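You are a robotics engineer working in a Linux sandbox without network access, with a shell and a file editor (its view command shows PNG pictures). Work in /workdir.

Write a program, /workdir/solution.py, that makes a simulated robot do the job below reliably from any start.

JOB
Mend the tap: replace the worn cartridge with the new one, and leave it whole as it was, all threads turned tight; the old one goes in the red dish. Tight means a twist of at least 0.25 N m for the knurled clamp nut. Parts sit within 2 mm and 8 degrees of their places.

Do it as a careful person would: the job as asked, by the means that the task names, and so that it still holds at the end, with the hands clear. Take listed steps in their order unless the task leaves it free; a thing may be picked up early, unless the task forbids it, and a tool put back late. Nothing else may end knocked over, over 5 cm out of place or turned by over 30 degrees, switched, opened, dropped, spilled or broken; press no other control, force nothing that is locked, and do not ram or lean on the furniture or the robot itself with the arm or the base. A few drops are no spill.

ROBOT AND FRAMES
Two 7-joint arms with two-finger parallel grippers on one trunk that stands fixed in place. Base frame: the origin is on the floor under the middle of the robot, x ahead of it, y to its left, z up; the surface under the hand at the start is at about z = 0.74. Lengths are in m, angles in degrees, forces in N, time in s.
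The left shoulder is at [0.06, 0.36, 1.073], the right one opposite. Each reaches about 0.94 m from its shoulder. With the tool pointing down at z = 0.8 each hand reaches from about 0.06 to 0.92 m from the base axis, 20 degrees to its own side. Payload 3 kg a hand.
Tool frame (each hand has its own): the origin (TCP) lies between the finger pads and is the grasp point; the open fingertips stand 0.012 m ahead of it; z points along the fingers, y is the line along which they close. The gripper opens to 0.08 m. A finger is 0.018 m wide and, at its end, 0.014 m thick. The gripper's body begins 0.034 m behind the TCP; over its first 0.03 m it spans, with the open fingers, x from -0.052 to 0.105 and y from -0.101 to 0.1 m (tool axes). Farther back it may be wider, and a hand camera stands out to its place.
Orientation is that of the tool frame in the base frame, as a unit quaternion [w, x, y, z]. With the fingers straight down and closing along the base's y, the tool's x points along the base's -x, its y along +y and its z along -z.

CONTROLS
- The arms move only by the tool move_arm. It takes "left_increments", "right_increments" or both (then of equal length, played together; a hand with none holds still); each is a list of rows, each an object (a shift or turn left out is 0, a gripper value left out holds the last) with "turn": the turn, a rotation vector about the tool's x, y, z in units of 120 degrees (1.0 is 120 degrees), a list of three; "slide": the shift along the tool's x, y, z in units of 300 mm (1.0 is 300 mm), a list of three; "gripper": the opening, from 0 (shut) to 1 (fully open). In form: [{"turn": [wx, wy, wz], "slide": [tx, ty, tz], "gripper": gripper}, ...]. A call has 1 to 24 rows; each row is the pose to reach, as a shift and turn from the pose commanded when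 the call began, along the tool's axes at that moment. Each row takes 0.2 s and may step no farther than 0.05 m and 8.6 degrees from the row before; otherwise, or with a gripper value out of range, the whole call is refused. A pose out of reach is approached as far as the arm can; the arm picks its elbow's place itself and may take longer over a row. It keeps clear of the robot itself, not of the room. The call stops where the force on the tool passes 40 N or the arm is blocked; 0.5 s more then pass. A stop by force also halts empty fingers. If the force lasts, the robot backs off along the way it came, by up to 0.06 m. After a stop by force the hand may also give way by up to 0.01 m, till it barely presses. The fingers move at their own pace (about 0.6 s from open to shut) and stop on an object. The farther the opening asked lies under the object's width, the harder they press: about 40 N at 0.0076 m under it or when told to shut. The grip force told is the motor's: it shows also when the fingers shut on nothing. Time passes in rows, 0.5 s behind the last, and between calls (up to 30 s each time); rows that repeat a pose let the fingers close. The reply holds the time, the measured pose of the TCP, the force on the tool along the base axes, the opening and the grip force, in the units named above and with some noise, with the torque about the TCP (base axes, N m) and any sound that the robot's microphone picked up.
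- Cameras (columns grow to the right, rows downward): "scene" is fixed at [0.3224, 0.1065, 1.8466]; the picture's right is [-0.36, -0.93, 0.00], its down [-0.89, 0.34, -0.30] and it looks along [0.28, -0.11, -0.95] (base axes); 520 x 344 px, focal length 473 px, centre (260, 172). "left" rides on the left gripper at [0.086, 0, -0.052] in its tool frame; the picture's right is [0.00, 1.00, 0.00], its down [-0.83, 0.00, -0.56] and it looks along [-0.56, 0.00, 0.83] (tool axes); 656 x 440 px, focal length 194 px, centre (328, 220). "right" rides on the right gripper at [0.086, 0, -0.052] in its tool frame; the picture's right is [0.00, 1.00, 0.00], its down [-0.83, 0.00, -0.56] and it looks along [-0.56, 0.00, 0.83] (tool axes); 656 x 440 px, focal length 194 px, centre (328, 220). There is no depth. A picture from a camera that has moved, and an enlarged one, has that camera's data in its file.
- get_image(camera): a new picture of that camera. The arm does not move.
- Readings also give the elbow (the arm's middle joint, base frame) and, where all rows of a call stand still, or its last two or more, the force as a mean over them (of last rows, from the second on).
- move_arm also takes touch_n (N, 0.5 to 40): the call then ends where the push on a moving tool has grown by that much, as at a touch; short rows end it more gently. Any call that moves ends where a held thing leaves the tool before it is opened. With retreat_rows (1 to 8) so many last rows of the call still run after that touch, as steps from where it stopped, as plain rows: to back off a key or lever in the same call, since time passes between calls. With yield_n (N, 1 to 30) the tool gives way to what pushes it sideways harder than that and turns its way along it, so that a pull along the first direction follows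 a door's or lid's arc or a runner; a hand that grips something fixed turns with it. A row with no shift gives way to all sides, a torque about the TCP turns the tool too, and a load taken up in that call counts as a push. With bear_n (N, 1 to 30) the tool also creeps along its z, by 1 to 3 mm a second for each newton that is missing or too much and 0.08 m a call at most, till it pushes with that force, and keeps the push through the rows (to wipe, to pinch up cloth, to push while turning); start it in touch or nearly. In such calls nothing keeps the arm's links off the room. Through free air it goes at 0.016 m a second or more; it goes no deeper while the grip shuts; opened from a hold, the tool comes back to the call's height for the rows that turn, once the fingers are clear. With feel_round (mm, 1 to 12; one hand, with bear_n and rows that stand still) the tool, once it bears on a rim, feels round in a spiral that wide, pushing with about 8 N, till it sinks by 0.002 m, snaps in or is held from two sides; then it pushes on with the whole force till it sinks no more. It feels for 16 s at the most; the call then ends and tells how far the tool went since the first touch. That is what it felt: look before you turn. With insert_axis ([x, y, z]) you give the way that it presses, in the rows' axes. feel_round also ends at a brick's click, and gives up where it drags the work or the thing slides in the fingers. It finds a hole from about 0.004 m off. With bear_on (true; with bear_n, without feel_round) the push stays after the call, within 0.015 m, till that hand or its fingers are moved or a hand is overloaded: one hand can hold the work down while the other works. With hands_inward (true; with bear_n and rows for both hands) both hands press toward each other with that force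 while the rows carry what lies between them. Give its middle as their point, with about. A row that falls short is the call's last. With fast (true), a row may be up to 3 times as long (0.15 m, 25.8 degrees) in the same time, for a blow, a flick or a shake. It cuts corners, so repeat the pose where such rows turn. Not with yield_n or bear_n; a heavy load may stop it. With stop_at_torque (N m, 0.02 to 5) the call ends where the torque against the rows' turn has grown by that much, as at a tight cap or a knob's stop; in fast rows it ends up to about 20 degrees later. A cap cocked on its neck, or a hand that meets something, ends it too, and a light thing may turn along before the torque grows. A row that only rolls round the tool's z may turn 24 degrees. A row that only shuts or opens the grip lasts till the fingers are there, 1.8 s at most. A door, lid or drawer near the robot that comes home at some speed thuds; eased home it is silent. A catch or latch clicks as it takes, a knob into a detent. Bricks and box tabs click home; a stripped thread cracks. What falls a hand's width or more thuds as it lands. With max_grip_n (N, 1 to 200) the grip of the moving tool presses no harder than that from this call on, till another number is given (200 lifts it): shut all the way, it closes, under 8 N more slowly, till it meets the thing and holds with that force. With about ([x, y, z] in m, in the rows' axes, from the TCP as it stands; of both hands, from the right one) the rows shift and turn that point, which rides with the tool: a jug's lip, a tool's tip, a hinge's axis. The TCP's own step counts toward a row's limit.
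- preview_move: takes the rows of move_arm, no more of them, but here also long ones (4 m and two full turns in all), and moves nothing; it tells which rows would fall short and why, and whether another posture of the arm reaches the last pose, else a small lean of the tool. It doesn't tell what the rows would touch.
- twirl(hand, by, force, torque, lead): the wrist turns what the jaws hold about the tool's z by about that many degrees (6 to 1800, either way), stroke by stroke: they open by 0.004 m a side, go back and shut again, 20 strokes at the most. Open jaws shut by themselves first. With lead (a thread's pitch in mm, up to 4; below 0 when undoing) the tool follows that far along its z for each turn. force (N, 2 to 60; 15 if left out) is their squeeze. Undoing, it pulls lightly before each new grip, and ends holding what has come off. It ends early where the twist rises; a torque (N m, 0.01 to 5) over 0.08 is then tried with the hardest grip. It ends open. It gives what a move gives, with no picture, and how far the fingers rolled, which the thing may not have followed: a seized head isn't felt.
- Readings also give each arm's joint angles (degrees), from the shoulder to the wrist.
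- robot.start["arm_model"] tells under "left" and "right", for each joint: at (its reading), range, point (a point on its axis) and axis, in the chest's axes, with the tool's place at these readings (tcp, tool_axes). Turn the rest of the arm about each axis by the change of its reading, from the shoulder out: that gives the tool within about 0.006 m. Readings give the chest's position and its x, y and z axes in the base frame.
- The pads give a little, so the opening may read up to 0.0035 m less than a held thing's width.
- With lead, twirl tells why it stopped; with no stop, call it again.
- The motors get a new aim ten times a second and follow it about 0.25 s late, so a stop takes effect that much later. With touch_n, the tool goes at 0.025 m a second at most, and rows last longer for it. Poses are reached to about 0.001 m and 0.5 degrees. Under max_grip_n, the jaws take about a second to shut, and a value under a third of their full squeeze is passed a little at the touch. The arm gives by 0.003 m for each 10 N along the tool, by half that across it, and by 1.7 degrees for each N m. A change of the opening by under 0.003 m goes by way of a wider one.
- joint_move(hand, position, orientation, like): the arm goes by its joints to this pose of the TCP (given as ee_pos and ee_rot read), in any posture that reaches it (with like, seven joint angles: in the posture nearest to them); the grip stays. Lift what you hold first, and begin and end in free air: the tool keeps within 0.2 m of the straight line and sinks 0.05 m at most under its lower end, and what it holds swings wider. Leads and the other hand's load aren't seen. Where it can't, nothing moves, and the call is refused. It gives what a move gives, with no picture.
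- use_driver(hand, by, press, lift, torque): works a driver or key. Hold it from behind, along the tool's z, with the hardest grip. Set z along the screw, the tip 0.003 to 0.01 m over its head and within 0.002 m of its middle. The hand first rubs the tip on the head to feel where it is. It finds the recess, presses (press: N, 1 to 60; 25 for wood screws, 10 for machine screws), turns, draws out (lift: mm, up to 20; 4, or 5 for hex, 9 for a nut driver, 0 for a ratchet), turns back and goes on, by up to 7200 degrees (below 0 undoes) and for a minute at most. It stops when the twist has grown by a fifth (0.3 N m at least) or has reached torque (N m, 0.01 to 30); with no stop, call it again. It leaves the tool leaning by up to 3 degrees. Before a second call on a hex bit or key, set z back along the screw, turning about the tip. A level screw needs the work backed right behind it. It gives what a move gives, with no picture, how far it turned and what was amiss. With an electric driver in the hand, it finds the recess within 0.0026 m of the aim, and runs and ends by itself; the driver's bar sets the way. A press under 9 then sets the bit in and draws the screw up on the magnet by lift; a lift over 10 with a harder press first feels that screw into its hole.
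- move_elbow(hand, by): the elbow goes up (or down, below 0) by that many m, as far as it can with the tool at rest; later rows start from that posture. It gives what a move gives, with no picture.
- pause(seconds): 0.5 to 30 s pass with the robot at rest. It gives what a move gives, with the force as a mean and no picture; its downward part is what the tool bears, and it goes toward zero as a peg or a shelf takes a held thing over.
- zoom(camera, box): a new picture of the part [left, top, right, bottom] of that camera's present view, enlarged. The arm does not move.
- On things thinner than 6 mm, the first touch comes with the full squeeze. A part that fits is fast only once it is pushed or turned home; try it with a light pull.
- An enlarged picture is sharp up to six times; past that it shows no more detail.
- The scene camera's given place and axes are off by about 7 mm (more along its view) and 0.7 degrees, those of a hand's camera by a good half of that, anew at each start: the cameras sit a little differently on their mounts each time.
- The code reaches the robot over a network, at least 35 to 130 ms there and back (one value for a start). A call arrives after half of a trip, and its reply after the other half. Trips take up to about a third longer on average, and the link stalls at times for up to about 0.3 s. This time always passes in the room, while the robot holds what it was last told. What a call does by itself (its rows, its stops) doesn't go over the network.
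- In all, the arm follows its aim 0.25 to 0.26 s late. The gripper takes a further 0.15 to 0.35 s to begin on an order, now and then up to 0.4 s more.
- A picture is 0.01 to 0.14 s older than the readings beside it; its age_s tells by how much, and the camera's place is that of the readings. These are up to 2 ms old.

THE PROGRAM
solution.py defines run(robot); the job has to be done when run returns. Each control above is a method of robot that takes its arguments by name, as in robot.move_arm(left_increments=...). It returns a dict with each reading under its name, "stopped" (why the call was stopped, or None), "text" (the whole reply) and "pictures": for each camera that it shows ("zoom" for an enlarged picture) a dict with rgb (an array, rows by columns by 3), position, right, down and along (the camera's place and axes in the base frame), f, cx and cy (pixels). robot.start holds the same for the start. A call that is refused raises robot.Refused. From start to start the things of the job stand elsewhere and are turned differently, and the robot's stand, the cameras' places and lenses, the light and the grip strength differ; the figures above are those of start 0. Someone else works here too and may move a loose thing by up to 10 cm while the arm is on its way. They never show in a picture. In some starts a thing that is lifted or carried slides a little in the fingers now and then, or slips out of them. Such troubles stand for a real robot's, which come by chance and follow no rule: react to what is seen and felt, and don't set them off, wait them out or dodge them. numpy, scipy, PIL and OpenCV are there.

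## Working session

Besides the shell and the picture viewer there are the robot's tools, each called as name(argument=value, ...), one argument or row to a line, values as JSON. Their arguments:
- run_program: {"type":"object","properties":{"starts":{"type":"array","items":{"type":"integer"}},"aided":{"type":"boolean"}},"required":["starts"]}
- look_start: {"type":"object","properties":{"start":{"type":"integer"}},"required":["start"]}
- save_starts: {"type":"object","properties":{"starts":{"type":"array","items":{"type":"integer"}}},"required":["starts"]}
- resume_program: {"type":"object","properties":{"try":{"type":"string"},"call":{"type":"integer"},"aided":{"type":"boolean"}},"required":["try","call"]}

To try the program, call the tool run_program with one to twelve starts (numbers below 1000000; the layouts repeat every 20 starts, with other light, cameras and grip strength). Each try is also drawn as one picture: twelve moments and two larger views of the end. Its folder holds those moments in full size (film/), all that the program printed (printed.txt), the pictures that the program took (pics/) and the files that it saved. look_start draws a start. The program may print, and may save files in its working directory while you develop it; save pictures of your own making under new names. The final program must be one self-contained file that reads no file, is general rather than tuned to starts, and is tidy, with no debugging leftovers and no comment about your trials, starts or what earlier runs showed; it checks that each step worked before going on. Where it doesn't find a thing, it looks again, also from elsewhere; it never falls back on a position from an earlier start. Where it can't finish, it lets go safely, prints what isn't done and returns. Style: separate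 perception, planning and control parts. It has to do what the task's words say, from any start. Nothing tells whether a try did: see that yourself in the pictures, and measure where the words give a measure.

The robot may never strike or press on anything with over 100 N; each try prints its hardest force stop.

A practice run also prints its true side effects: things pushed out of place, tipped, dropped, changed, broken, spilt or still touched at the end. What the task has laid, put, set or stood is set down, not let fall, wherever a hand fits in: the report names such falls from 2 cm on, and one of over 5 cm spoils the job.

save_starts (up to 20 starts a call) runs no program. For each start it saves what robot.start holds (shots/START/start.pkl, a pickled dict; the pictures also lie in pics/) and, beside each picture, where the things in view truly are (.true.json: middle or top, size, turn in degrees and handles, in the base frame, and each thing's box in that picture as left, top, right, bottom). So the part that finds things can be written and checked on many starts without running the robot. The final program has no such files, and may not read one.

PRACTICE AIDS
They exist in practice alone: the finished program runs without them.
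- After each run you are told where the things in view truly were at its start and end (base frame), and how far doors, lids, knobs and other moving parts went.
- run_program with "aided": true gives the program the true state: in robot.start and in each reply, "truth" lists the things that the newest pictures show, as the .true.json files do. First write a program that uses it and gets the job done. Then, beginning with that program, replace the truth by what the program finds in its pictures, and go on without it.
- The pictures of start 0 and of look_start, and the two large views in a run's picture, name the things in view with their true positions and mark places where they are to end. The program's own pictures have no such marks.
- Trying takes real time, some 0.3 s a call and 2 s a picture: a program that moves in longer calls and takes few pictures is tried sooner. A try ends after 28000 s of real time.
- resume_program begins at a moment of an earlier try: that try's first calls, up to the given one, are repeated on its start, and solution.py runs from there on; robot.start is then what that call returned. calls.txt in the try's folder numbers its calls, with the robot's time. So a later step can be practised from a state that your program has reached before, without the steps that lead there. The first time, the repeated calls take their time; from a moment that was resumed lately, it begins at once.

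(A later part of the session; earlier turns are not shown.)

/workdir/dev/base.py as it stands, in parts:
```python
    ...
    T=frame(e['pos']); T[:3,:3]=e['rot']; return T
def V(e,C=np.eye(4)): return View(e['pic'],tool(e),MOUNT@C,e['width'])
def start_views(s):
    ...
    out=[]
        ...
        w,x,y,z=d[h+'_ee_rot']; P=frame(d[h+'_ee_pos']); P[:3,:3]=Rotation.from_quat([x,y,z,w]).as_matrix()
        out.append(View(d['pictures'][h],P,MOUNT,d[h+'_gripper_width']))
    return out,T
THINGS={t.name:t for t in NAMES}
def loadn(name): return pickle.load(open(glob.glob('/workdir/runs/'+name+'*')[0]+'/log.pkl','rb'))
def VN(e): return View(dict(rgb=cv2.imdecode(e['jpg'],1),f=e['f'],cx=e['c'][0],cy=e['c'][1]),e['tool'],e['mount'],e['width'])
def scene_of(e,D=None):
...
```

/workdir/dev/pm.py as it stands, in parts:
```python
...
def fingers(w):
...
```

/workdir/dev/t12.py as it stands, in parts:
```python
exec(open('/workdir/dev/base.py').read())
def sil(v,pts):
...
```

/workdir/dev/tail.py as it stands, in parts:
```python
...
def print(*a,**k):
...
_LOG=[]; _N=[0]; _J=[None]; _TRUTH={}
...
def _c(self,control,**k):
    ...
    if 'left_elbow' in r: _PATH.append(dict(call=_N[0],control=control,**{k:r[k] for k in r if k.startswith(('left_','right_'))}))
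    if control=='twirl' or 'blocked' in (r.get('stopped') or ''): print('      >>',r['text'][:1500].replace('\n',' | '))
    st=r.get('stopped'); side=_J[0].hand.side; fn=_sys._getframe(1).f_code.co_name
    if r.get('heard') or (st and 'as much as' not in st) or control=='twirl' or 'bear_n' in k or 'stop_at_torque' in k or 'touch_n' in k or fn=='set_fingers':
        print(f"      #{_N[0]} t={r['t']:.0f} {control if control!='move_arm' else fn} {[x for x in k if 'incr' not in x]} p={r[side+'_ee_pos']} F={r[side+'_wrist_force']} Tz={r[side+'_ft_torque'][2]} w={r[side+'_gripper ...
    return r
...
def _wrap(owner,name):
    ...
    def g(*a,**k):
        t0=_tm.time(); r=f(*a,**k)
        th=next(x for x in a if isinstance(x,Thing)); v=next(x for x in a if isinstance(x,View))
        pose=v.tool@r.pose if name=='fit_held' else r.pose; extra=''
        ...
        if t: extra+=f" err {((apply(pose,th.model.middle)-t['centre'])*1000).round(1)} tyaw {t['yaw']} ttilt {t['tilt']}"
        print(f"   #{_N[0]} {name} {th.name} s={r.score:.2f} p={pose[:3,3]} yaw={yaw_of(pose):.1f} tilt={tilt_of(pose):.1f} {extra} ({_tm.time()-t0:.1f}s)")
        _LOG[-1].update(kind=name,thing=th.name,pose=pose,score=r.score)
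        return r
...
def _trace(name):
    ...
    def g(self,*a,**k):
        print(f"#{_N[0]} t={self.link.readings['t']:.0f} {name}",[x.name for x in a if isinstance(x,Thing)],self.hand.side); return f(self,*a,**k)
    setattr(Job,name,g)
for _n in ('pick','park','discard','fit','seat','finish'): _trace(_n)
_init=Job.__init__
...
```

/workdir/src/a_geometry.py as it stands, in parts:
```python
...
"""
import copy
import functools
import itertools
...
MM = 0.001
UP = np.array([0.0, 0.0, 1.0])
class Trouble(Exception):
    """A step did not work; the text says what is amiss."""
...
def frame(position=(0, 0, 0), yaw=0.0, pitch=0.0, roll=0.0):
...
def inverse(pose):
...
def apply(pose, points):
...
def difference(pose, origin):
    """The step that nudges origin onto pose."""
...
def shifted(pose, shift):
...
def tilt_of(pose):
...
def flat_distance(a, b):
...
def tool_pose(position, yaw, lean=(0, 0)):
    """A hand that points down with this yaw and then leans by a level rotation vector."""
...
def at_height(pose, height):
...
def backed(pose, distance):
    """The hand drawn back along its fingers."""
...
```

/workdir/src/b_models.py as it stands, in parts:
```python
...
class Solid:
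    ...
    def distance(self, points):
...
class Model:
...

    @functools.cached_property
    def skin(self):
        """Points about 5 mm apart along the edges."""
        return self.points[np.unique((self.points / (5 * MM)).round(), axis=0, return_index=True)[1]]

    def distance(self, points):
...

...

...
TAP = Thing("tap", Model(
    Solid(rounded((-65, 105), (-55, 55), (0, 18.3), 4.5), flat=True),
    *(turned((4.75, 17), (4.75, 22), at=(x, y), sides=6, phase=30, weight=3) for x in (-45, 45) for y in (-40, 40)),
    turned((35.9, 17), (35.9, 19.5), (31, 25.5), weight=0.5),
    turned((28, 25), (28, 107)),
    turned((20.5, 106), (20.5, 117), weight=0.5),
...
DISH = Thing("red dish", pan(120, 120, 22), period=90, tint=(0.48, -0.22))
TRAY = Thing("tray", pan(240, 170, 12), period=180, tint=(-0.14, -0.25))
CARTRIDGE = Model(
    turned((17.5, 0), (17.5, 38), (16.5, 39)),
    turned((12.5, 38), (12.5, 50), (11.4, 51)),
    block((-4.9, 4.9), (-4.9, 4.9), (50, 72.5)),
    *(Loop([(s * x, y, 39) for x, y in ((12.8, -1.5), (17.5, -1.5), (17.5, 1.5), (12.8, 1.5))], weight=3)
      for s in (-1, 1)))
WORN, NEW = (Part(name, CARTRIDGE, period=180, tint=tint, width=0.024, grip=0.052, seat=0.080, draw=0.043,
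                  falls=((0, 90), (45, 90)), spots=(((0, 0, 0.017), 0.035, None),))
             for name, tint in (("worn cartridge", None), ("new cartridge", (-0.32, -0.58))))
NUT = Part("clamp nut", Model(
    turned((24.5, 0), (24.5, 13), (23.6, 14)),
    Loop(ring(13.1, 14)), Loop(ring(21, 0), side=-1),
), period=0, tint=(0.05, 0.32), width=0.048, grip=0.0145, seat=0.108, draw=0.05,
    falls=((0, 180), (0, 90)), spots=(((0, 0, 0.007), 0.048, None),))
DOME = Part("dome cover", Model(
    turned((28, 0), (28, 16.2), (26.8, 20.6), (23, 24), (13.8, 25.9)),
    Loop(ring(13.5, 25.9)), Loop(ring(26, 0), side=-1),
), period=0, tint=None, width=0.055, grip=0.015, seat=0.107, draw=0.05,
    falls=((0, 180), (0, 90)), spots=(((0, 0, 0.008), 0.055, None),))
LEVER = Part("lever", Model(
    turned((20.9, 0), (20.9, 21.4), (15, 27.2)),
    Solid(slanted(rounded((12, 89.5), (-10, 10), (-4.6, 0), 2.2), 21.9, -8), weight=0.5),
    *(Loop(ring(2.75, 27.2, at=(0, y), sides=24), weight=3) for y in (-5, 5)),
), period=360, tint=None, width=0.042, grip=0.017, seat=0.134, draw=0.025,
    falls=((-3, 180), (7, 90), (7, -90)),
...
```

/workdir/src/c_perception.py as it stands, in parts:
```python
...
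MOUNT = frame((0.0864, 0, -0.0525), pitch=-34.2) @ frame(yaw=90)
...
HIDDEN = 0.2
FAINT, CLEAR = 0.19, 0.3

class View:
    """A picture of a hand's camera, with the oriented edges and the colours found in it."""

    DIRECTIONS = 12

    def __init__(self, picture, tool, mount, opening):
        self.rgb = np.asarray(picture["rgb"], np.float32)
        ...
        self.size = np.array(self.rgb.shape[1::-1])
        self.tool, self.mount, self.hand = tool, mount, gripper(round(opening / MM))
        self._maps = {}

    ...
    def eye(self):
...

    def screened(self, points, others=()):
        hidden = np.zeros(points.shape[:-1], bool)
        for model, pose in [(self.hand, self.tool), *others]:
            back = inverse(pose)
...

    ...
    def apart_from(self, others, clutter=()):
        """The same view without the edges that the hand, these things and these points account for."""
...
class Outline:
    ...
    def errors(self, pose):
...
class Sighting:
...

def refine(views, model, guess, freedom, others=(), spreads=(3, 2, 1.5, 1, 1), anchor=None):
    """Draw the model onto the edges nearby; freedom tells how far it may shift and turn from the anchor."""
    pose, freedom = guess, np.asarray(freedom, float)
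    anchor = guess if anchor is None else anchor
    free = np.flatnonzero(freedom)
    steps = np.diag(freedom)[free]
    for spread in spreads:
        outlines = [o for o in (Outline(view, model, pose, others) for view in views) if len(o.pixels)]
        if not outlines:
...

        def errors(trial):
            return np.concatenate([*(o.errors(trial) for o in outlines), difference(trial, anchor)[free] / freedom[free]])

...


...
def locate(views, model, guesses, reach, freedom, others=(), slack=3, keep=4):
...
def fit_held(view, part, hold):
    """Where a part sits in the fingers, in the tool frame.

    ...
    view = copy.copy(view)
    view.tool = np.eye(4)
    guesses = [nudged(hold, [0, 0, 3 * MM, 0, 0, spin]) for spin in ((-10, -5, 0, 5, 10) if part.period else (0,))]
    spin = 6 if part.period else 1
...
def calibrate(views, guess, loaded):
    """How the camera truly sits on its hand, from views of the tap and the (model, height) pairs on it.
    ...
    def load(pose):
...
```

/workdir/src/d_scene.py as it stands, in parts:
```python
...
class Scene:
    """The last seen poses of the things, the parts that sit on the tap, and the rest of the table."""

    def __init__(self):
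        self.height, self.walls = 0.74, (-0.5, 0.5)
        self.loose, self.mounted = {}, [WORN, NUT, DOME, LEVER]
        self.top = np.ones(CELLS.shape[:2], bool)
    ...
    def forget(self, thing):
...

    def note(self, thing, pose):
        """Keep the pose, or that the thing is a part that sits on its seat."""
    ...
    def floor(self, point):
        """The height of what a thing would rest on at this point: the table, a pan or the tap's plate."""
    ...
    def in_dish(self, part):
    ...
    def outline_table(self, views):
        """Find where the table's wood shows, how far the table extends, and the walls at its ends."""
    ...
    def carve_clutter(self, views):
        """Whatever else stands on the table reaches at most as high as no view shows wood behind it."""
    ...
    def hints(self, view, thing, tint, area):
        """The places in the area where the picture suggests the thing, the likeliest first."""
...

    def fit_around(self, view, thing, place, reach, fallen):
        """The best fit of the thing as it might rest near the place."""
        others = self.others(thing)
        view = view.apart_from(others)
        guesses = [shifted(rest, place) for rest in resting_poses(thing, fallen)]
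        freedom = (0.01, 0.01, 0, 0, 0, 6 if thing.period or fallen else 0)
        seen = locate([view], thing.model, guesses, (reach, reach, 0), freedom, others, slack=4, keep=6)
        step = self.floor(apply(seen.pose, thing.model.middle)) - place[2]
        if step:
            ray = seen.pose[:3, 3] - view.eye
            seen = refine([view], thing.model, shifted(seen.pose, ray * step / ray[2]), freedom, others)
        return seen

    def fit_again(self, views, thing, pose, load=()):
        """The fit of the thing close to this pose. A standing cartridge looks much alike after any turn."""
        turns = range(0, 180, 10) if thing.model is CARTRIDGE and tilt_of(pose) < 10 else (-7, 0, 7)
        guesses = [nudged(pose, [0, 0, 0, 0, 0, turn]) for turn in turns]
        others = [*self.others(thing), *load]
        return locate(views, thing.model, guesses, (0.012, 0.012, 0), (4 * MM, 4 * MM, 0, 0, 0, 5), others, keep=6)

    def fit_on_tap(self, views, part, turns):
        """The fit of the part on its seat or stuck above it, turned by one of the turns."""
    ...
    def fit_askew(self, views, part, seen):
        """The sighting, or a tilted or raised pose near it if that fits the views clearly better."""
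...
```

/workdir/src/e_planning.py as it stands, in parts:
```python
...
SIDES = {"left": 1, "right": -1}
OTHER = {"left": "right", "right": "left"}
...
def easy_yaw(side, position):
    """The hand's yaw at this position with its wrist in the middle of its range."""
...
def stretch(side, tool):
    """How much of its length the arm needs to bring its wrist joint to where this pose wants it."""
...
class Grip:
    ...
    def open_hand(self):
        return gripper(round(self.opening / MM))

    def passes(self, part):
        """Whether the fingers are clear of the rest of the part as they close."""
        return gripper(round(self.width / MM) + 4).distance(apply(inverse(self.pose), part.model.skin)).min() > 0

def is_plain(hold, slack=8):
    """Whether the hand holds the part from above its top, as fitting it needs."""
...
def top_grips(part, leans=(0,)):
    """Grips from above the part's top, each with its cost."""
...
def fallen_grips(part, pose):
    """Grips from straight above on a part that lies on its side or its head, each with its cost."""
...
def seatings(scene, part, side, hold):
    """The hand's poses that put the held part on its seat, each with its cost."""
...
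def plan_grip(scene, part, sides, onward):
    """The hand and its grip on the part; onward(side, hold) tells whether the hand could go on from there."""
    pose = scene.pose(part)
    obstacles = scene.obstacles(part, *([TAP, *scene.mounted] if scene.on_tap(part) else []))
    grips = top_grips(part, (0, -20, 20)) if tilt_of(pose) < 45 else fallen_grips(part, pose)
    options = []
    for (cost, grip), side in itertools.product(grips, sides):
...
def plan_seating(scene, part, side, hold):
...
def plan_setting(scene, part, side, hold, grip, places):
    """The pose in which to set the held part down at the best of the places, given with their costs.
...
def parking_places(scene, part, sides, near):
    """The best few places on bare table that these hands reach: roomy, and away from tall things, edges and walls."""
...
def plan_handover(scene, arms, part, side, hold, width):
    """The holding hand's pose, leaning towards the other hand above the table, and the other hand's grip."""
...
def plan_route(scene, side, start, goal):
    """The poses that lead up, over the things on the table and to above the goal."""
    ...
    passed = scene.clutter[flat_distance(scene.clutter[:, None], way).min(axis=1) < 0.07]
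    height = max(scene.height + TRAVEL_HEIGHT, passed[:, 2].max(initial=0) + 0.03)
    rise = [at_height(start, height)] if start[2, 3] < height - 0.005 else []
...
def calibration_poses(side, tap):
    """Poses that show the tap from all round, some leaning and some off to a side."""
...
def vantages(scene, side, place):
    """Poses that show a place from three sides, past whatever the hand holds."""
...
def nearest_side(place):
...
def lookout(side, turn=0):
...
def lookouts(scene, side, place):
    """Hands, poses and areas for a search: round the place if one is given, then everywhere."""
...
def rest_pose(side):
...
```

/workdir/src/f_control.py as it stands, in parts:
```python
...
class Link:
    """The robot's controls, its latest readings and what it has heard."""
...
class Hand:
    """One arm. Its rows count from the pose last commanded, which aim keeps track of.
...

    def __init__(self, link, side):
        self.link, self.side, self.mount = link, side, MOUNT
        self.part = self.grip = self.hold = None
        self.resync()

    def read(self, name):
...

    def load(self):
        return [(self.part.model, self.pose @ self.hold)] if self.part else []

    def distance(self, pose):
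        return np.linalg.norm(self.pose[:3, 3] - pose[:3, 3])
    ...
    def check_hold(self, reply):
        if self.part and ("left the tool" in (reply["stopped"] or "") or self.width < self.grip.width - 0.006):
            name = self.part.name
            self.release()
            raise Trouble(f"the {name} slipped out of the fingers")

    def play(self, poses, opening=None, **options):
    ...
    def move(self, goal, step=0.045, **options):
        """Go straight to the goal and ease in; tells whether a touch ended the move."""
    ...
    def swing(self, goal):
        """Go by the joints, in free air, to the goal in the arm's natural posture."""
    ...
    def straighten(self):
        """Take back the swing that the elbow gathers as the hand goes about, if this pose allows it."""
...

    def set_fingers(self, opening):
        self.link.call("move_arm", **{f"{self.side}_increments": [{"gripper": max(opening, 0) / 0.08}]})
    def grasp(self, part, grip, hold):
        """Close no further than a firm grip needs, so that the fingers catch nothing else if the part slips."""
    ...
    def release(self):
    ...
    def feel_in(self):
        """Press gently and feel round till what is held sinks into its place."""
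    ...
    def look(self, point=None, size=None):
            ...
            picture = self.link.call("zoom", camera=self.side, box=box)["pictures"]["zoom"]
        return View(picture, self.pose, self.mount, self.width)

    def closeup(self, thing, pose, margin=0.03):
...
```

```bash
cd /workdir && python - <<'EOF'
import re
def sub(path, old, new, count=1):
    s = open(path).read()
    assert s.count(old) >= 1, (path, old)
    open(path, 'w').write(s.replace(old, new) if count == 0 else s.replace(old, new, count))

P = 'src/c_perception.py'
sub(P, 'FAINT, CLEAR = 0.19, 0.3', 'HINT, FAINT, FAIR, CLEAR = 0.13, 0.19, 0.23, 0.3')
sub(P, '''    """A picture of a hand's camera, with the oriented edges and the colours found in it."""
''', '''    """A picture of a hand's camera, with the oriented edges and the colours found in it.

    carried lists the models that ride with the camera, with their poses in the tool frame: the hand, then its load."""
''')
sub(P, 'def __init__(self, picture, tool, mount, opening):', 'def __init__(self, picture, tool, mount, carried):')
sub(P, 'self.tool, self.mount, self.hand = tool, mount, gripper(round(opening / MM))', 'self.tool, self.mount, self.carried = tool, mount, carried')
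sub(P, '''    def screened(self, points, others=()):
        hidden = np.zeros(points.shape[:-1], bool)
        for model, pose in [(self.hand, self.tool), *others]:''', '''    def with_hand(self, others):
        return [*((model, self.tool @ pose) for model, pose in self.carried), *others]

    def screened(self, points, others=()):
        hidden = np.zeros(points.shape[:-1], bool)
        for model, pose in self.with_hand(others):''')
sub(P, 'for model, pose in [(self.hand, self.tool), *others]:', 'for model, pose in self.with_hand(others):')
sub(P, '    view.tool = np.eye(4)\n', '    view.tool, view.carried = np.eye(4), view.carried[:1]\n')
sub(P, '''            return np.concatenate([*(o.errors(trial) for o in outlines), difference(trial, anchor)[free] / freedom[free]])''',
'''            return np.concatenate([*(o.errors(trial) for o in outlines), difference(trial, guess)[free] / freedom[free]])''')
sub(P, '''def refine(views, model, guess, freedom, others=(), spreads=(3, 2, 1.5, 1, 1), anchor=None):
    """Draw the model onto the edges nearby; freedom tells how far it may shift and turn from the anchor."""
    pose, freedom = guess, np.asarray(freedom, float)
    anchor = guess if anchor is None else anchor
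''', '''def refine(views, model, guess, freedom, others=()):
    """Draw the model onto the edges nearby; freedom tells how far it may shift and turn from the guess."""
    pose, freedom = guess, np.asarray(freedom, float)
''')
sub(P, '    for spread in spreads:\n', '    for spread in (3, 2, 1.5, 1, 1):\n')
sub(P, '''            return np.concatenate([*(o.errors(trial) for o in outlines), difference(trial, guess)[free] / freedom[free]])''',
'''            strayed = difference(trial, guess)[free] / freedom[free]
            return np.concatenate([*(outline.errors(trial) for outline in outlines), strayed])''')

P = 'src/b_models.py'
sub(P, '''@functools.cache
def gripper(opening_mm):
    """The hand in the tool frame: pads, fingers, rail, wrist and camera."""
    h = opening_mm / 2
''', '''def gripper(opening):
    return gripper_model(round(opening / MM))


@functools.cache
def gripper_model(opening_mm):
    """The hand in the tool frame: pads, fingers, rail, wrist and camera."""
    h = opening_mm / 2
''')

P = 'src/d_scene.py'
sub(P, '''    """The last seen poses of the things, the parts that sit on the tap, and the rest of the table."""
''', '''    """The last seen poses of the things, the parts that sit on the tap, and the rest of the table.

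    lost tells, for a thing whose pose is not known, where to begin the search for it."""
''')
sub(P, 'self.loose, self.mounted = {}, [WORN, NUT, DOME, LEVER]', 'self.loose, self.mounted, self.lost = {}, [WORN, NUT, DOME, LEVER], {}')
sub(P, '''    def note(self, thing, pose):''', '''    def lose(self, thing):
        self.lost[thing] = self.pose(thing)[:3, 3]
        self.forget(thing)

    def note(self, thing, pose):''')
sub(P, '''    def fit_around(self, view, thing, place, reach, fallen):
        """The best fit of the thing as it might rest near the place."""
        others = self.others(thing)
        view = view.apart_from(others)
''', '''    def fit_around(self, views, thing, place, reach, fallen):
        """The best fit of the thing as it might rest near the place."""
        others = self.others(thing)
        views = [view.apart_from(others) for view in views]
''')
sub(P, 'seen = locate([view], thing.model, guesses, (reach, reach, 0)', 'seen = locate(views, thing.model, guesses, (reach, reach, 0)')
sub(P, '''            ray = seen.pose[:3, 3] - view.eye
            seen = refine([view], thing.model''', '''            ray = seen.pose[:3, 3] - np.mean([view.eye for view in views], axis=0)
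            seen = refine(views, thing.model''')
sub(P, '''    def fit_again(self, views, thing, pose, load=()):
        """The fit of the thing close to this pose. A standing cartridge looks much alike after any turn."""
        turns = range(0, 180, 10) if''', '''    def fit_again(self, views, thing):
        """The fit of the thing close to its known pose. A standing cartridge looks much alike after any turn."""
        pose, others = self.pose(thing), self.others(thing)
        turns = range(-90, 90, 10) if''')
sub(P, '''        others = [*self.others(thing), *load]
''', '')

P = 'src/e_planning.py'
sub(P, 'return gripper(round(self.opening / MM))', 'return gripper(self.opening)')
sub(P, 'gripper(round(self.width / MM) + 4)', 'gripper(self.width + 4 * MM)')
sub(P, '''    pose = scene.pose(part)
    obstacles = scene.obstacles(part, *([TAP, *scene.mounted] if scene.on_tap(part) else []))
    grips = top_grips(part, (0, -20, 20)) if tilt_of(pose) < 45 else fallen_grips(part, pose)
''', '''    pose, on_tap = scene.pose(part), scene.on_tap(part)
    obstacles = scene.obstacles(part, *([TAP, *scene.mounted] if on_tap else []))
    grips = top_grips(part, (0,) if on_tap else (0, -20, 20)) if tilt_of(pose) < 45 else fallen_grips(part, pose)
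''')
sub(P, 'passed[:, 2].max(initial=0) + 0.03)', 'passed[:, 2].max(initial=0) + 0.07)')

P = 'src/f_control.py'
sub(P, '''    def __init__(self, link, side):
        self.link, self.side, self.mount = link, side, MOUNT
        self.part = self.grip = self.hold = None
''', '''    def __init__(self, link, scene, side):
        self.link, self.scene, self.side, self.mount = link, scene, side, MOUNT
        self.partner = self.part = self.grip = self.hold = None
''')
sub(P, '''    def load(self):
        return [(self.part.model, self.pose @ self.hold)] if self.part else []

''', '')
sub(P, '''            name = self.part.name
            self.release()
            raise Trouble(f"the {name} slipped out of the fingers")
''', '''            part, self.scene.lost[self.part] = self.part, self.pose[:3, 3]
            self.release()
            raise Trouble(f"the {part.name} slipped out of the fingers")
''')
sub(P, '''    def set_fingers(self, opening):''', '''    def go_over(self, goal):
        for pose in plan_route(self.scene, self.side, self.aim, goal):
            if np.linalg.norm(difference(pose, self.aim) / [MM, MM, MM, 1, 1, 1]) > 3:
                self.move(pose)
                self.straighten()

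    def rise(self):
        self.go_over(self.aim)

    def rest(self):
        self.go_over(rest_pose(self.side))

    def travel(self, goal):
        """Go to above the goal, with the other hand out of the way."""
        self.partner.rest()
        self.go_over(goal)

    def approach(self, goal, **options):
        """Come to the goal from above, unless it is close by."""
        if self.distance(goal) > 0.025:
            self.travel(goal)
        self.move(goal, **options)

    def set_fingers(self, opening):''')
sub(P, '''        return View(picture, self.pose, self.mount, self.width)
''', '''        load = [(self.part.model, self.hold)] if self.part else []
        return View(picture, self.pose, self.mount, [(gripper(self.width), np.eye(4)), *load])
''')
EOF
cat > src/g_scout.py <<'EOF'
# ======================================================================================
# Looking: taking the cameras to where they show what the job needs to know
# ======================================================================================


class Scout:
    """Finds and checks things with the hands' cameras, and keeps the scene up to date."""

    def __init__(self, hands, scene):
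        self.hands, self.scene = hands, scene

    def survey(self):
        scene = self.scene
        self.overviews()
        self.search(TAP, "right")
        for side in ("right", "left"):
            self.calibrate_camera(self.hands[side])
        views = self.overviews()
        self.search(DISH, "right")
        with contextlib.suppress(Trouble):
            self.search(TRAY, "left")
        self.search(NEW, "right")
        scene.carve_clutter(views)

    def overviews(self):
        views = []
        for hand in self.hands.values():
            hand.travel(lookout(hand.side))
            views.append(hand.look())
        self.scene.outline_table(views)
        return views

    def calibrate_camera(self, hand):
        scene, guess = self.scene, self.scene.pose(TAP)
        views = self.views_from(hand, calibration_poses(hand.side, guess), TAP, guess, 0)
        mount, seen = calibrate(views, guess, [(part.model, part.seat) for part in scene.mounted])
        if seen.score < FAINT:
            raise Trouble("the views of the tap do not agree")
        hand.mount, scene.loose[TAP], scene.height = mount, seen.pose, seen.pose[2, 3]

    @staticmethod
    def views_from(hand, stations, thing, pose, margin):
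        views = []
        for station in stations:
            hand.travel(station)
            views.append(hand.closeup(thing, pose, margin))
        return views

    def views_round(self, hand, thing, pose):
        return self.views_from(hand, vantages(self.scene, hand.side, pose[:3, 3]), thing, pose, 0.06)

    def inspect(self, hand, thing):
        """See that the thing is where it is thought to be, and note its exact pose. In doubt the hand goes round it."""
        scene, pose = self.scene, self.scene.pose(thing)
        seen = scene.fit_again([hand.closeup(thing, pose)], thing)
        if seen.score < CLEAR:
            seen = scene.fit_again(self.views_round(hand, thing, pose), thing)
        if seen.score < FAINT:
            scene.lose(thing)
            raise Trouble(f"the {thing.name} is not where it was")
        scene.note(thing, seen.pose)

    @staticmethod
    def measure_hold(hand):
        """Note where the part sits in the fingers; tells whether that could be seen."""
        seen = fit_held(hand.closeup(hand.part, hand.pose @ hand.hold), hand.part, hand.hold)
        if seen.score > FAINT:
            hand.hold = seen.pose
        return seen.score > FAINT

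    def check_seat(self, hand, part):
        """Tell whether the part that the hand has just let go sits on its seat."""
        scene, seat = self.scene, self.scene.seat(part)
        seen = scene.fit_on_tap([hand.closeup(part, shifted(seat, 0.01 * UP), 0.05)], part, (-4, 0, 4))
        if seen.score > CLEAR:
            scene.note(part, seen.pose)
        if part not in scene.mounted:
            self.look_on_tap(hand, part)
        return part in scene.mounted

    def look_on_tap(self, hand, part):
        """Look from all round whether the part is on the tap, and note how it sits there."""
        scene = self.scene
        scene.forget(part)
        views = self.views_round(hand, part, shifted(scene.seat(part), part.draw / 2 * UP))
        seen = scene.fit_askew(views, part, scene.fit_on_tap(views, part, range(0, part.period or 1, 10)))
        if seen.score > FAIR:
            scene.note(part, seen.pose)

    def find(self, *things):
        """Search for those of the things whose pose is not known."""
        scene = self.scene
        for thing in things:
            if scene.pose(thing) is None:
                place = scene.lost[thing]
                side = nearest_side(place)
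                if isinstance(thing, Part) and flat_distance(place, scene.pose(TAP)[:3, 3]) < 0.1:
                    self.look_on_tap(self.hands[side], thing)
                if scene.pose(thing) is None:
                    self.search(thing, side, place)

    def search(self, thing, side, place=None):
        """Look for the thing from one station after another. A part that was lost at a place may have fallen."""
        fallen = isinstance(thing, Part) and place is not None
        for looker, station, area in lookouts(self.scene, side, place):
            self.hands[looker].travel(station)
            for seen in self.candidates(self.hands[looker], thing, area, fallen):
                if fallen or seen.score < (FAIR if thing is TAP else CLEAR):
                    seen = self.look_closer(thing, seen.pose, fallen)
                if seen.score > FAIR:
                    self.scene.note(thing, seen.pose)
                    return
        raise Trouble(f"the {thing.name} is not found")

    def candidates(self, hand, thing, area, fallen):
        """The best fits in enlarged pictures of the places that the whole picture hints at."""
        view, found = hand.look(), []
        reach = 0.035 + thing.model.size[:2].min() / 3
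        tints = dict.fromkeys([thing.tint, None] if isinstance(thing, Part) else [thing.tint])
        for place in itertools.chain(*(itertools.islice(self.scene.hints(view, thing, t, area), 6) for t in tints)):
            closeup = hand.look(place + thing.model.middle[2] * UP, 2 * reach + thing.model.size.max())
            found.append(self.scene.fit_around([closeup], thing, place, reach, fallen))
            if found[-1].score > CLEAR:
                break
        return sorted((seen for seen in found if seen.score > HINT), key=lambda seen: -seen.score)[:2]

    def look_closer(self, thing, pose, fallen):
        scene, middle = self.scene, apply(pose, thing.model.middle)
        views = self.views_round(self.hands[nearest_side(middle)], thing, pose)
        seen = scene.fit_around(views, thing, np.r_[middle[:2], scene.floor(middle)], 0.025, fallen)
        return scene.fit_askew(views, thing, seen) if fallen else seen


EOF
git mv src/g_job.py src/h_job.py 2>/dev/null || rm src/g_job.py
cat > src/h_job.py <<'EOF'
# ======================================================================================
# The job
# ======================================================================================

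ATTEMPTS = 7
THREAD_START = 8.5 * MM
TORQUES = (0.4, 0.4, 0.4, 0.32)


class Job:
    """Each step starts from what is known of the scene, so that it can be begun anew after a mishap."""

    def __init__(self, robot):
        self.link, self.scene = Link(robot), Scene()
        self.hands = {side: Hand(self.link, self.scene, side) for side in SIDES}
        for side, hand in self.hands.items():
            hand.partner = self.hands[OTHER[side]]
        self.scout = Scout(self.hands, self.scene)

    def steps(self):
        yield "look the table over", self.scout.survey
        for part in (LEVER, DOME, NUT):
            yield f"take the {part.name} off", functools.partial(self.put_aside, part)
        yield "put the worn cartridge in the red dish", self.discard
        for part in (NEW, NUT, DOME, LEVER):
            yield f"fit the {part.name}", functools.partial(self.fit, part)
        yield "see that the worn cartridge is still in the dish", self.discard
        yield "clear the hands", self.withdraw

    # ---- taking and setting down

    def holder(self):
        return next((hand for hand in self.hands.values() if hand.part), None)

    def take(self, part, onward=lambda side, hold: True):
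        """The hand that holds the part so that onward(side, hold) agrees; it is set down in between if need be."""
        for _ in range(3):
            hand = self.holder() or self.pick(part, onward)
            if onward(hand.side, hand.hold):
                return hand
            self.park(hand if is_plain(hand.hold, 45) else self.hand_over(hand), SIDES)
        raise Trouble(f"the {part.name} cannot be held as is needed")

    def reach_for(self, part, onward):
        """Bring a hand to just above the part, looking at it on the way; returns the hand and its grip."""
        scene, scout = self.scene, self.scout
        scout.find(TAP, part)
        side, grip = plan_grip(scene, part, SIDES, onward)
        hand = self.hands[side]
        hand.travel(backed(scene.pose(part) @ grip.pose, 0.04))
        scout.inspect(hand, TAP if part in scene.mounted else part)
        _, grip = plan_grip(scene, part, [side], onward)
        hand.approach(backed(scene.pose(part) @ grip.pose, 0.04), opening=grip.opening)
        if not scene.on_tap(part):
            scout.inspect(hand, part)
            hand.approach(backed(scene.pose(part) @ grip.pose, 0.04))
        return hand, grip

    def pick(self, part, onward):
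        """Grip the part and lift it clear; returns the hand."""
        scene = self.scene
        hand, grip = self.reach_for(part, onward)
        pose, on_tap = scene.pose(part), scene.on_tap(part)
        scene.lose(part)
        if hand.move(pose @ grip.pose, step=0.005, touch_n=5) and hand.distance(pose @ grip.pose) > 0.004:
            raise Trouble("the fingers met something on their way down")
        hold = inverse(hand.pose) @ pose
        if part is NUT and on_tap and pose[2, 3] < scene.seat(NUT)[2, 3] + THREAD_START:
            self.unscrew(hand, pose[2, 3] - scene.seat(NUT)[2, 3])
        hand.grasp(part, grip, hold)
        if hand.move(shifted(hand.aim, (part.draw if on_tap else 0.02) * UP), step=0.004, touch_n=15):
            hand.release()
            raise Trouble("it does not come free")
        hand.rise()
        return hand

    def hand_over(self, giver):
        """Pass the held part to the other hand, which takes it from above its top; returns that hand."""
        taker, part = giver.partner, giver.part
        giver.travel(lookout(giver.side))
        self.scout.measure_hold(giver)
        tool, grip = plan_handover(self.scene, self.link.arms, part, giver.side, giver.hold, giver.grip.width)
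        try:
            giver.swing(tool)
            taker.swing(backed(tool @ giver.hold @ grip.pose, 0.09))
            taker.move(backed(tool @ giver.hold @ grip.pose, 0.04), opening=grip.opening)
            pose = self.scout.locate_offered(taker)
            if taker.move(pose @ grip.pose, step=0.005, touch_n=4) and taker.distance(pose @ grip.pose) > 0.004:
                raise Trouble(f"the fingers met the {part.name} as it was passed")
            taker.grasp(part, grip, inverse(taker.pose) @ pose)
            giver.release()
        finally:
            for hand in (taker, giver) if giver.part else (giver, taker):
                hand.move(backed(hand.aim, 0.06))
            for hand in (giver, taker):
                hand.swing(lookout(hand.side))
        return taker

    def set_down(self, hand, pose):
        """Lower the held part till it rests at the pose, let go, and look that it stays."""
        part = hand.part
        hand.approach(shifted(pose @ inverse(hand.hold), 0.025 * UP))
        self.scout.measure_hold(hand)
        tool = pose @ inverse(hand.hold)
        hand.move(shifted(tool, 0.01 * UP), step=0.005, touch_n=3)
        if not hand.move(shifted(tool, -0.008 * UP), step=0.002, touch_n=3) or hand.pose[2, 3] > tool[2, 3] + 0.006:
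            raise Trouble("it did not come to rest where it was to be set down")
        self.scene.note(part, pose)
        hand.release()
        hand.rise()
        self.scout.inspect(hand, part)

    def park(self, hand, sides):
        """Set the held part down on the table where the hands of these sides reach it."""
        places = parking_places(self.scene, hand.part, sides, self.scene.loose.get(TAP, hand.pose)[:3, 3])
        self.set_down(hand, plan_setting(self.scene, hand.part, hand.side, hand.hold, hand.grip, places))

    def put_aside(self, part):
        hand = self.take(part)
        self.park(hand, [hand.side])

    def discard(self):
        """Put the worn cartridge in the dish unless it is there, and see it there."""
        scene, scout = self.scene, self.scout

        def over_dish(side):
            place = scene.pose(DISH)[:3, 3]
            return tool_pose(place + 0.02 * UP, easy_yaw(side, place))

        scout.find(TAP, DISH, *([] if self.holder() else [WORN]))
        if self.holder() or not scene.in_dish(WORN):
            hand = self.take(WORN, lambda side, hold: stretch(side, over_dish(side)) <= 1)
            hand.travel(over_dish(hand.side))
            scout.inspect(hand, DISH)
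            middle = scene.pose(DISH)[:3, 3] + 4 * MM * UP
            self.set_down(hand, plan_setting(scene, WORN, hand.side, hand.hold, hand.grip, [(0, middle)]))
        else:
            hand = self.hands[nearest_side(scene.pose(DISH)[:3, 3])]
            hand.travel(over_dish(hand.side))
            scout.inspect(hand, WORN)
        scout.inspect(hand, DISH)
        if not scene.in_dish(WORN):
            raise Trouble("the worn cartridge is not in the dish")

    # ---- work at the tap

    def fit(self, part):
        scene = self.scene

        def can_seat(side, hold):
            return is_plain(hold) and any(np.isfinite(cost) for cost, _ in seatings(scene, part, side, hold))

        self.scout.find(TAP)
        hand = self.take(part, can_seat)
        if not (self.seat(hand) or self.seat(hand)):
            self.park(hand, [hand.side])
            raise Trouble("it does not go onto its seat")
        scene.lost[part] = hand.pose[:3, 3]
        hand.release()
        tight = part is not NUT or self.screw_on(hand)
        if not self.scout.check_seat(hand, part):
            raise Trouble("it is not seen on its seat")
        if not tight:
            raise Trouble("it does not get tight")
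        hand.rise()

    def seat(self, hand):
        """Bring the held part onto its seat, or the nut onto its thread; tells whether it got there."""
        scene, part = self.scene, hand.part
        hand.travel(plan_seating(scene, part, hand.side, hand.hold))
        self.scout.inspect(hand, TAP)
        for _ in range(3):
            hold = hand.hold
            hand.approach(shifted(plan_seating(scene, part, hand.side, hold), (part.draw + 0.006) * UP))
            if not self.scout.measure_hold(hand):
                return False
            change = difference(hand.hold, hold)
            if max(abs(change[:2])) < 0.8 * MM and max(abs(change[3:])) < 1.5:
                break
        tool = plan_seating(scene, part, hand.side, hand.hold)
        self.link.sounds = ""

        def arrived():
            low = hand.pose[2, 3] - tool[2, 3] < (THREAD_START if part is NUT else 2 * MM)
            return low and (part is not LEVER or "snap" in self.link.sounds)

        hand.move(shifted(tool, -0.006 * UP), step=0.003, touch_n=4)
        for _ in range(2):
            if not arrived():
                hand.feel_in()
        return arrived()

    def face_nut(self, hand, rise, way):
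        """Put the open fingers squarely round the nut, with the wrist set for strokes this way (1 tightens)."""
        position = self.scene.seat(NUT)[:3, 3] + (NUT.grip + rise) * UP
        hand.move(tool_pose(position, easy_yaw(hand.side, position) + 80 * way), opening=0.078)

    def unscrew(self, hand, rise):
        self.face_nut(hand, rise, -1)
        if not any("come off" in hand.twirl(by=-1500, lead=-2) for _ in range(4)):
            raise Trouble("the nut does not come off its thread")

    def screw_on(self, hand):
        """Run the nut down till the twist has risen to one of the torques, which are all well over what is asked."""
        self.face_nut(hand, 5 * MM, 1)
        hand.twirl(by=800, lead=2)
        for torque in TORQUES:
            self.face_nut(hand, MM, 1)
            if "rose" in hand.twirl(by=1500, lead=2, torque=torque):
                return True
        return False

    # ---- ending

    def withdraw(self):
        for hand in sorted(self.hands.values(), key=lambda hand: hand.pose[2, 3]):
            hand.rest()

    def let_go(self, hand):
        """Lower the held part straight down till it rests on something, and open the fingers."""
        hand.move(at_height(hand.aim, self.scene.height), step=0.005, touch_n=3)
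        hand.release()

    def give_up(self):
        """Set down what is held and clear the hands, as far as that goes."""
        for action in (lambda hand: self.park(hand, [hand.side]), self.let_go):
            if self.holder():
                attempt("set the held part down", lambda: self.holder() and action(self.holder()), 2)
        attempt("clear the hands", self.withdraw, 2)


def attempt(name, step, count):
    """Try the step up to so many times; tells whether it worked."""
    for _ in range(count):
        try:
            step()
            return True
        except Trouble as trouble:
            print(f"Trying to {name}: {trouble}.")
    return False


def run(robot):
    job = Job(robot)
    steps = list(job.steps())
    for index, (name, step) in enumerate(steps):
        if not attempt(name, step, ATTEMPTS):
            job.give_up()
            print("Not done: " + "; ".join(name for name, _ in steps[index:]) + ".")
            return
    print("The tap is mended.")
EOF
python - <<'EOF'
def sub(path, old, new):
    s = open(path).read(); assert old in s, (path, old); open(path, 'w').write(s.replace(old, new, 1))
sub('/workdir/src/a_geometry.py','import copy\n','import contextlib\nimport copy\n')
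sub('/workdir/src/g_scout.py','''    def check_seat(self, hand, part):''','''    @staticmethod
    def locate_offered(taker):
        """The pose of the part that the other hand holds out to this one."""
        giver = taker.partner
        part, guess, others = giver.part, giver.pose @ giver.hold, [(gripper(giver.width), giver.pose)]
        spins = range(-45, 45, 5) if part.model is CARTRIDGE else (0,)
        guesses = [guess @ frame(yaw=spin) for spin in spins]
        freedom = (2 * MM, 2 * MM, 2 * MM, 2, 2, 2)
        seen = locate([taker.closeup(part, guess)], part.model, guesses, (4 * MM,) * 3, freedom, others, keep=6)
        return seen.pose if seen.score > FAINT else guess

    def check_seat(self, hand, part):''')
T='/workdir/dev/tail.py'
sub(T,"side=_J[0].hand.side;","side=k.get('hand') or k.get('camera') or ('left' if 'left_increments' in k else 'right');")
sub(T,"if r.get('heard') or","if control=='joint_move' or r.get('heard') or")
sub(T,"{control if control!='move_arm' else fn}","{side[0]} {control if control!='move_arm' else fn}")
sub(T,"""{r.get('fingers rolled','')}")""","""{r.get('fingers rolled','')} {r[side+'_joint angles'] if control in ('joint_move','twirl') else ''}")""")
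sub(T,"if control=='twirl' or 'blocked' in (r.get('stopped') or ''): print('      >>',r['text'][:1500].replace('\\n',' | '))","if control=='twirl' or 'blocked' in (r.get('stopped') or ''): print('      >>',r['text'][r['text'].find('chest axes'):][-400:].replace('\\n',' | '))")
sub(T,"v=next(x for x in a if isinstance(x,View))","v=a[0] if name=='fit_held' else a[1][0]; nv=1 if name=='fit_held' else len(a[1])")
sub(T,"{name} {th.name} s=","{name}{nv} {th.name} s=")
sub(T,"_LOG[-1].update(kind=name,thing=th.name,pose=pose,score=r.score)","[e.update(kind=name,thing=th.name,pose=pose,score=r.score) for e in _LOG[-nv:]]")
sub(T,"[x.name for x in a if isinstance(x,Thing)],self.hand.side)","[x.name for x in a if isinstance(x,Thing)],[x.side for x in a if isinstance(x,Hand)])")
sub(T,"('pick','park','discard','fit','seat','finish')","('pick','park','discard','fit','seat','hand_over','withdraw')")
B='/workdir/dev/base.py'
sub(B,"MOUNT@C,e['width'])","MOUNT@C,[(gripper(e['width']),np.eye(4))])")
sub(B,"MOUNT,d[h+'_gripper_width']))","MOUNT,[(gripper(d[h+'_gripper_width']),np.eye(4))]))")
sub(B,"e['tool'],e['mount'],e['width'])","e['tool'],e['mount'],[(gripper(e['width']),np.eye(4))]+([(THINGS[e['held'][0]].model,e['held'][1])] if e['held'] and e.get('kind')!='fit_held' else []))")
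EOF
tail -c 200 src/f_control.py | cat -A | tail -4; dev/build.sh dev/tail.py; awk 'length>120{print FILENAME": "FNR}' src/*.py; python -m pyflakes solution.py 2>/dev/null | head
```

```text
    def closeup(self, thing, pose, margin=0.03):$
        return self.look(apply(pose, thing.model.middle), 0.8 * np.linalg.norm(thing.model.size) + margin)$
$
$
1701 solution.py
```

run_program(
  starts=[9,2],
  aided=true,
)

```text
start 9: the program ran to its end; ended at 584 s after 215 calls; force stops 0; side effects: none; picture: runs/033_start9/film.png
truly, at the start (base frame, m): mixer tap middle [0.672, -0.099, 0.798], turned -97.0 degrees; new cartridge middle [0.651, 0.265, 0.78], turned -104.0 degrees; chrome dome cover middle [0.675, -0.071, 0.859], turned -97.0 degrees; tap lever middle [0.671, -0.105, 0.892], turned -97.0 degrees; mixer scrap top [0.573, -0.304, 0.744], turned -78.0 degrees; red dish middle [0.573, -0.304, 0.751], turned -78.0 degrees; grey parts tray middle [0.636, 0.223, 0.746], turned -94.0 degrees
truly, at the end (base frame, m): mixer tap middle [0.672, -0.099, 0.798], turned -97.0 degrees; new cartridge middle [0.675, -0.071, 0.856], turned -97.0 degrees; chrome dome cover middle [0.675, -0.072, 0.859], turned -81.0 degrees; tap lever middle [0.671, -0.105, 0.892], turned -97.0 degrees; worn cartridge middle [0.573, -0.304, 0.78], turned -120.0 degrees; mixer scrap top [0.573, -0.304, 0.744], turned -78.0 degrees
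[215] The tap is mended.

start 2: the program ran to its end; ended at 618 s after 226 calls; force stops 0; side effects: none; picture: runs/033_start2/film.png
truly, at the start (base frame, m): mixer tap middle [0.71, -0.006, 0.798], turned -58.0 degrees; new cartridge middle [0.667, 0.37, 0.78], turned -98.0 degrees; chrome dome cover middle [0.696, 0.017, 0.859], turned -58.0 degrees; tap lever middle [0.714, -0.012, 0.892], turned -58.0 degrees; mixer scrap top [0.64, -0.243, 0.744], turned -116.0 degrees; red dish middle [0.64, -0.243, 0.751], turned -116.0 degrees
truly, at the end (base frame, m): mixer tap middle [0.71, -0.006, 0.798], turned -59.0 degrees; new cartridge middle [0.695, 0.018, 0.856], turned -59.0 degrees; chrome dome cover middle [0.696, 0.017, 0.859], turned -69.0 degrees; tap lever middle [0.713, -0.012, 0.892], turned -59.0 degrees; worn cartridge middle [0.64, -0.242, 0.78], turned -120.0 degrees; mixer scrap top [0.64, -0.243, 0.744], turned -116.0 degrees
[226] The tap is mended.
```

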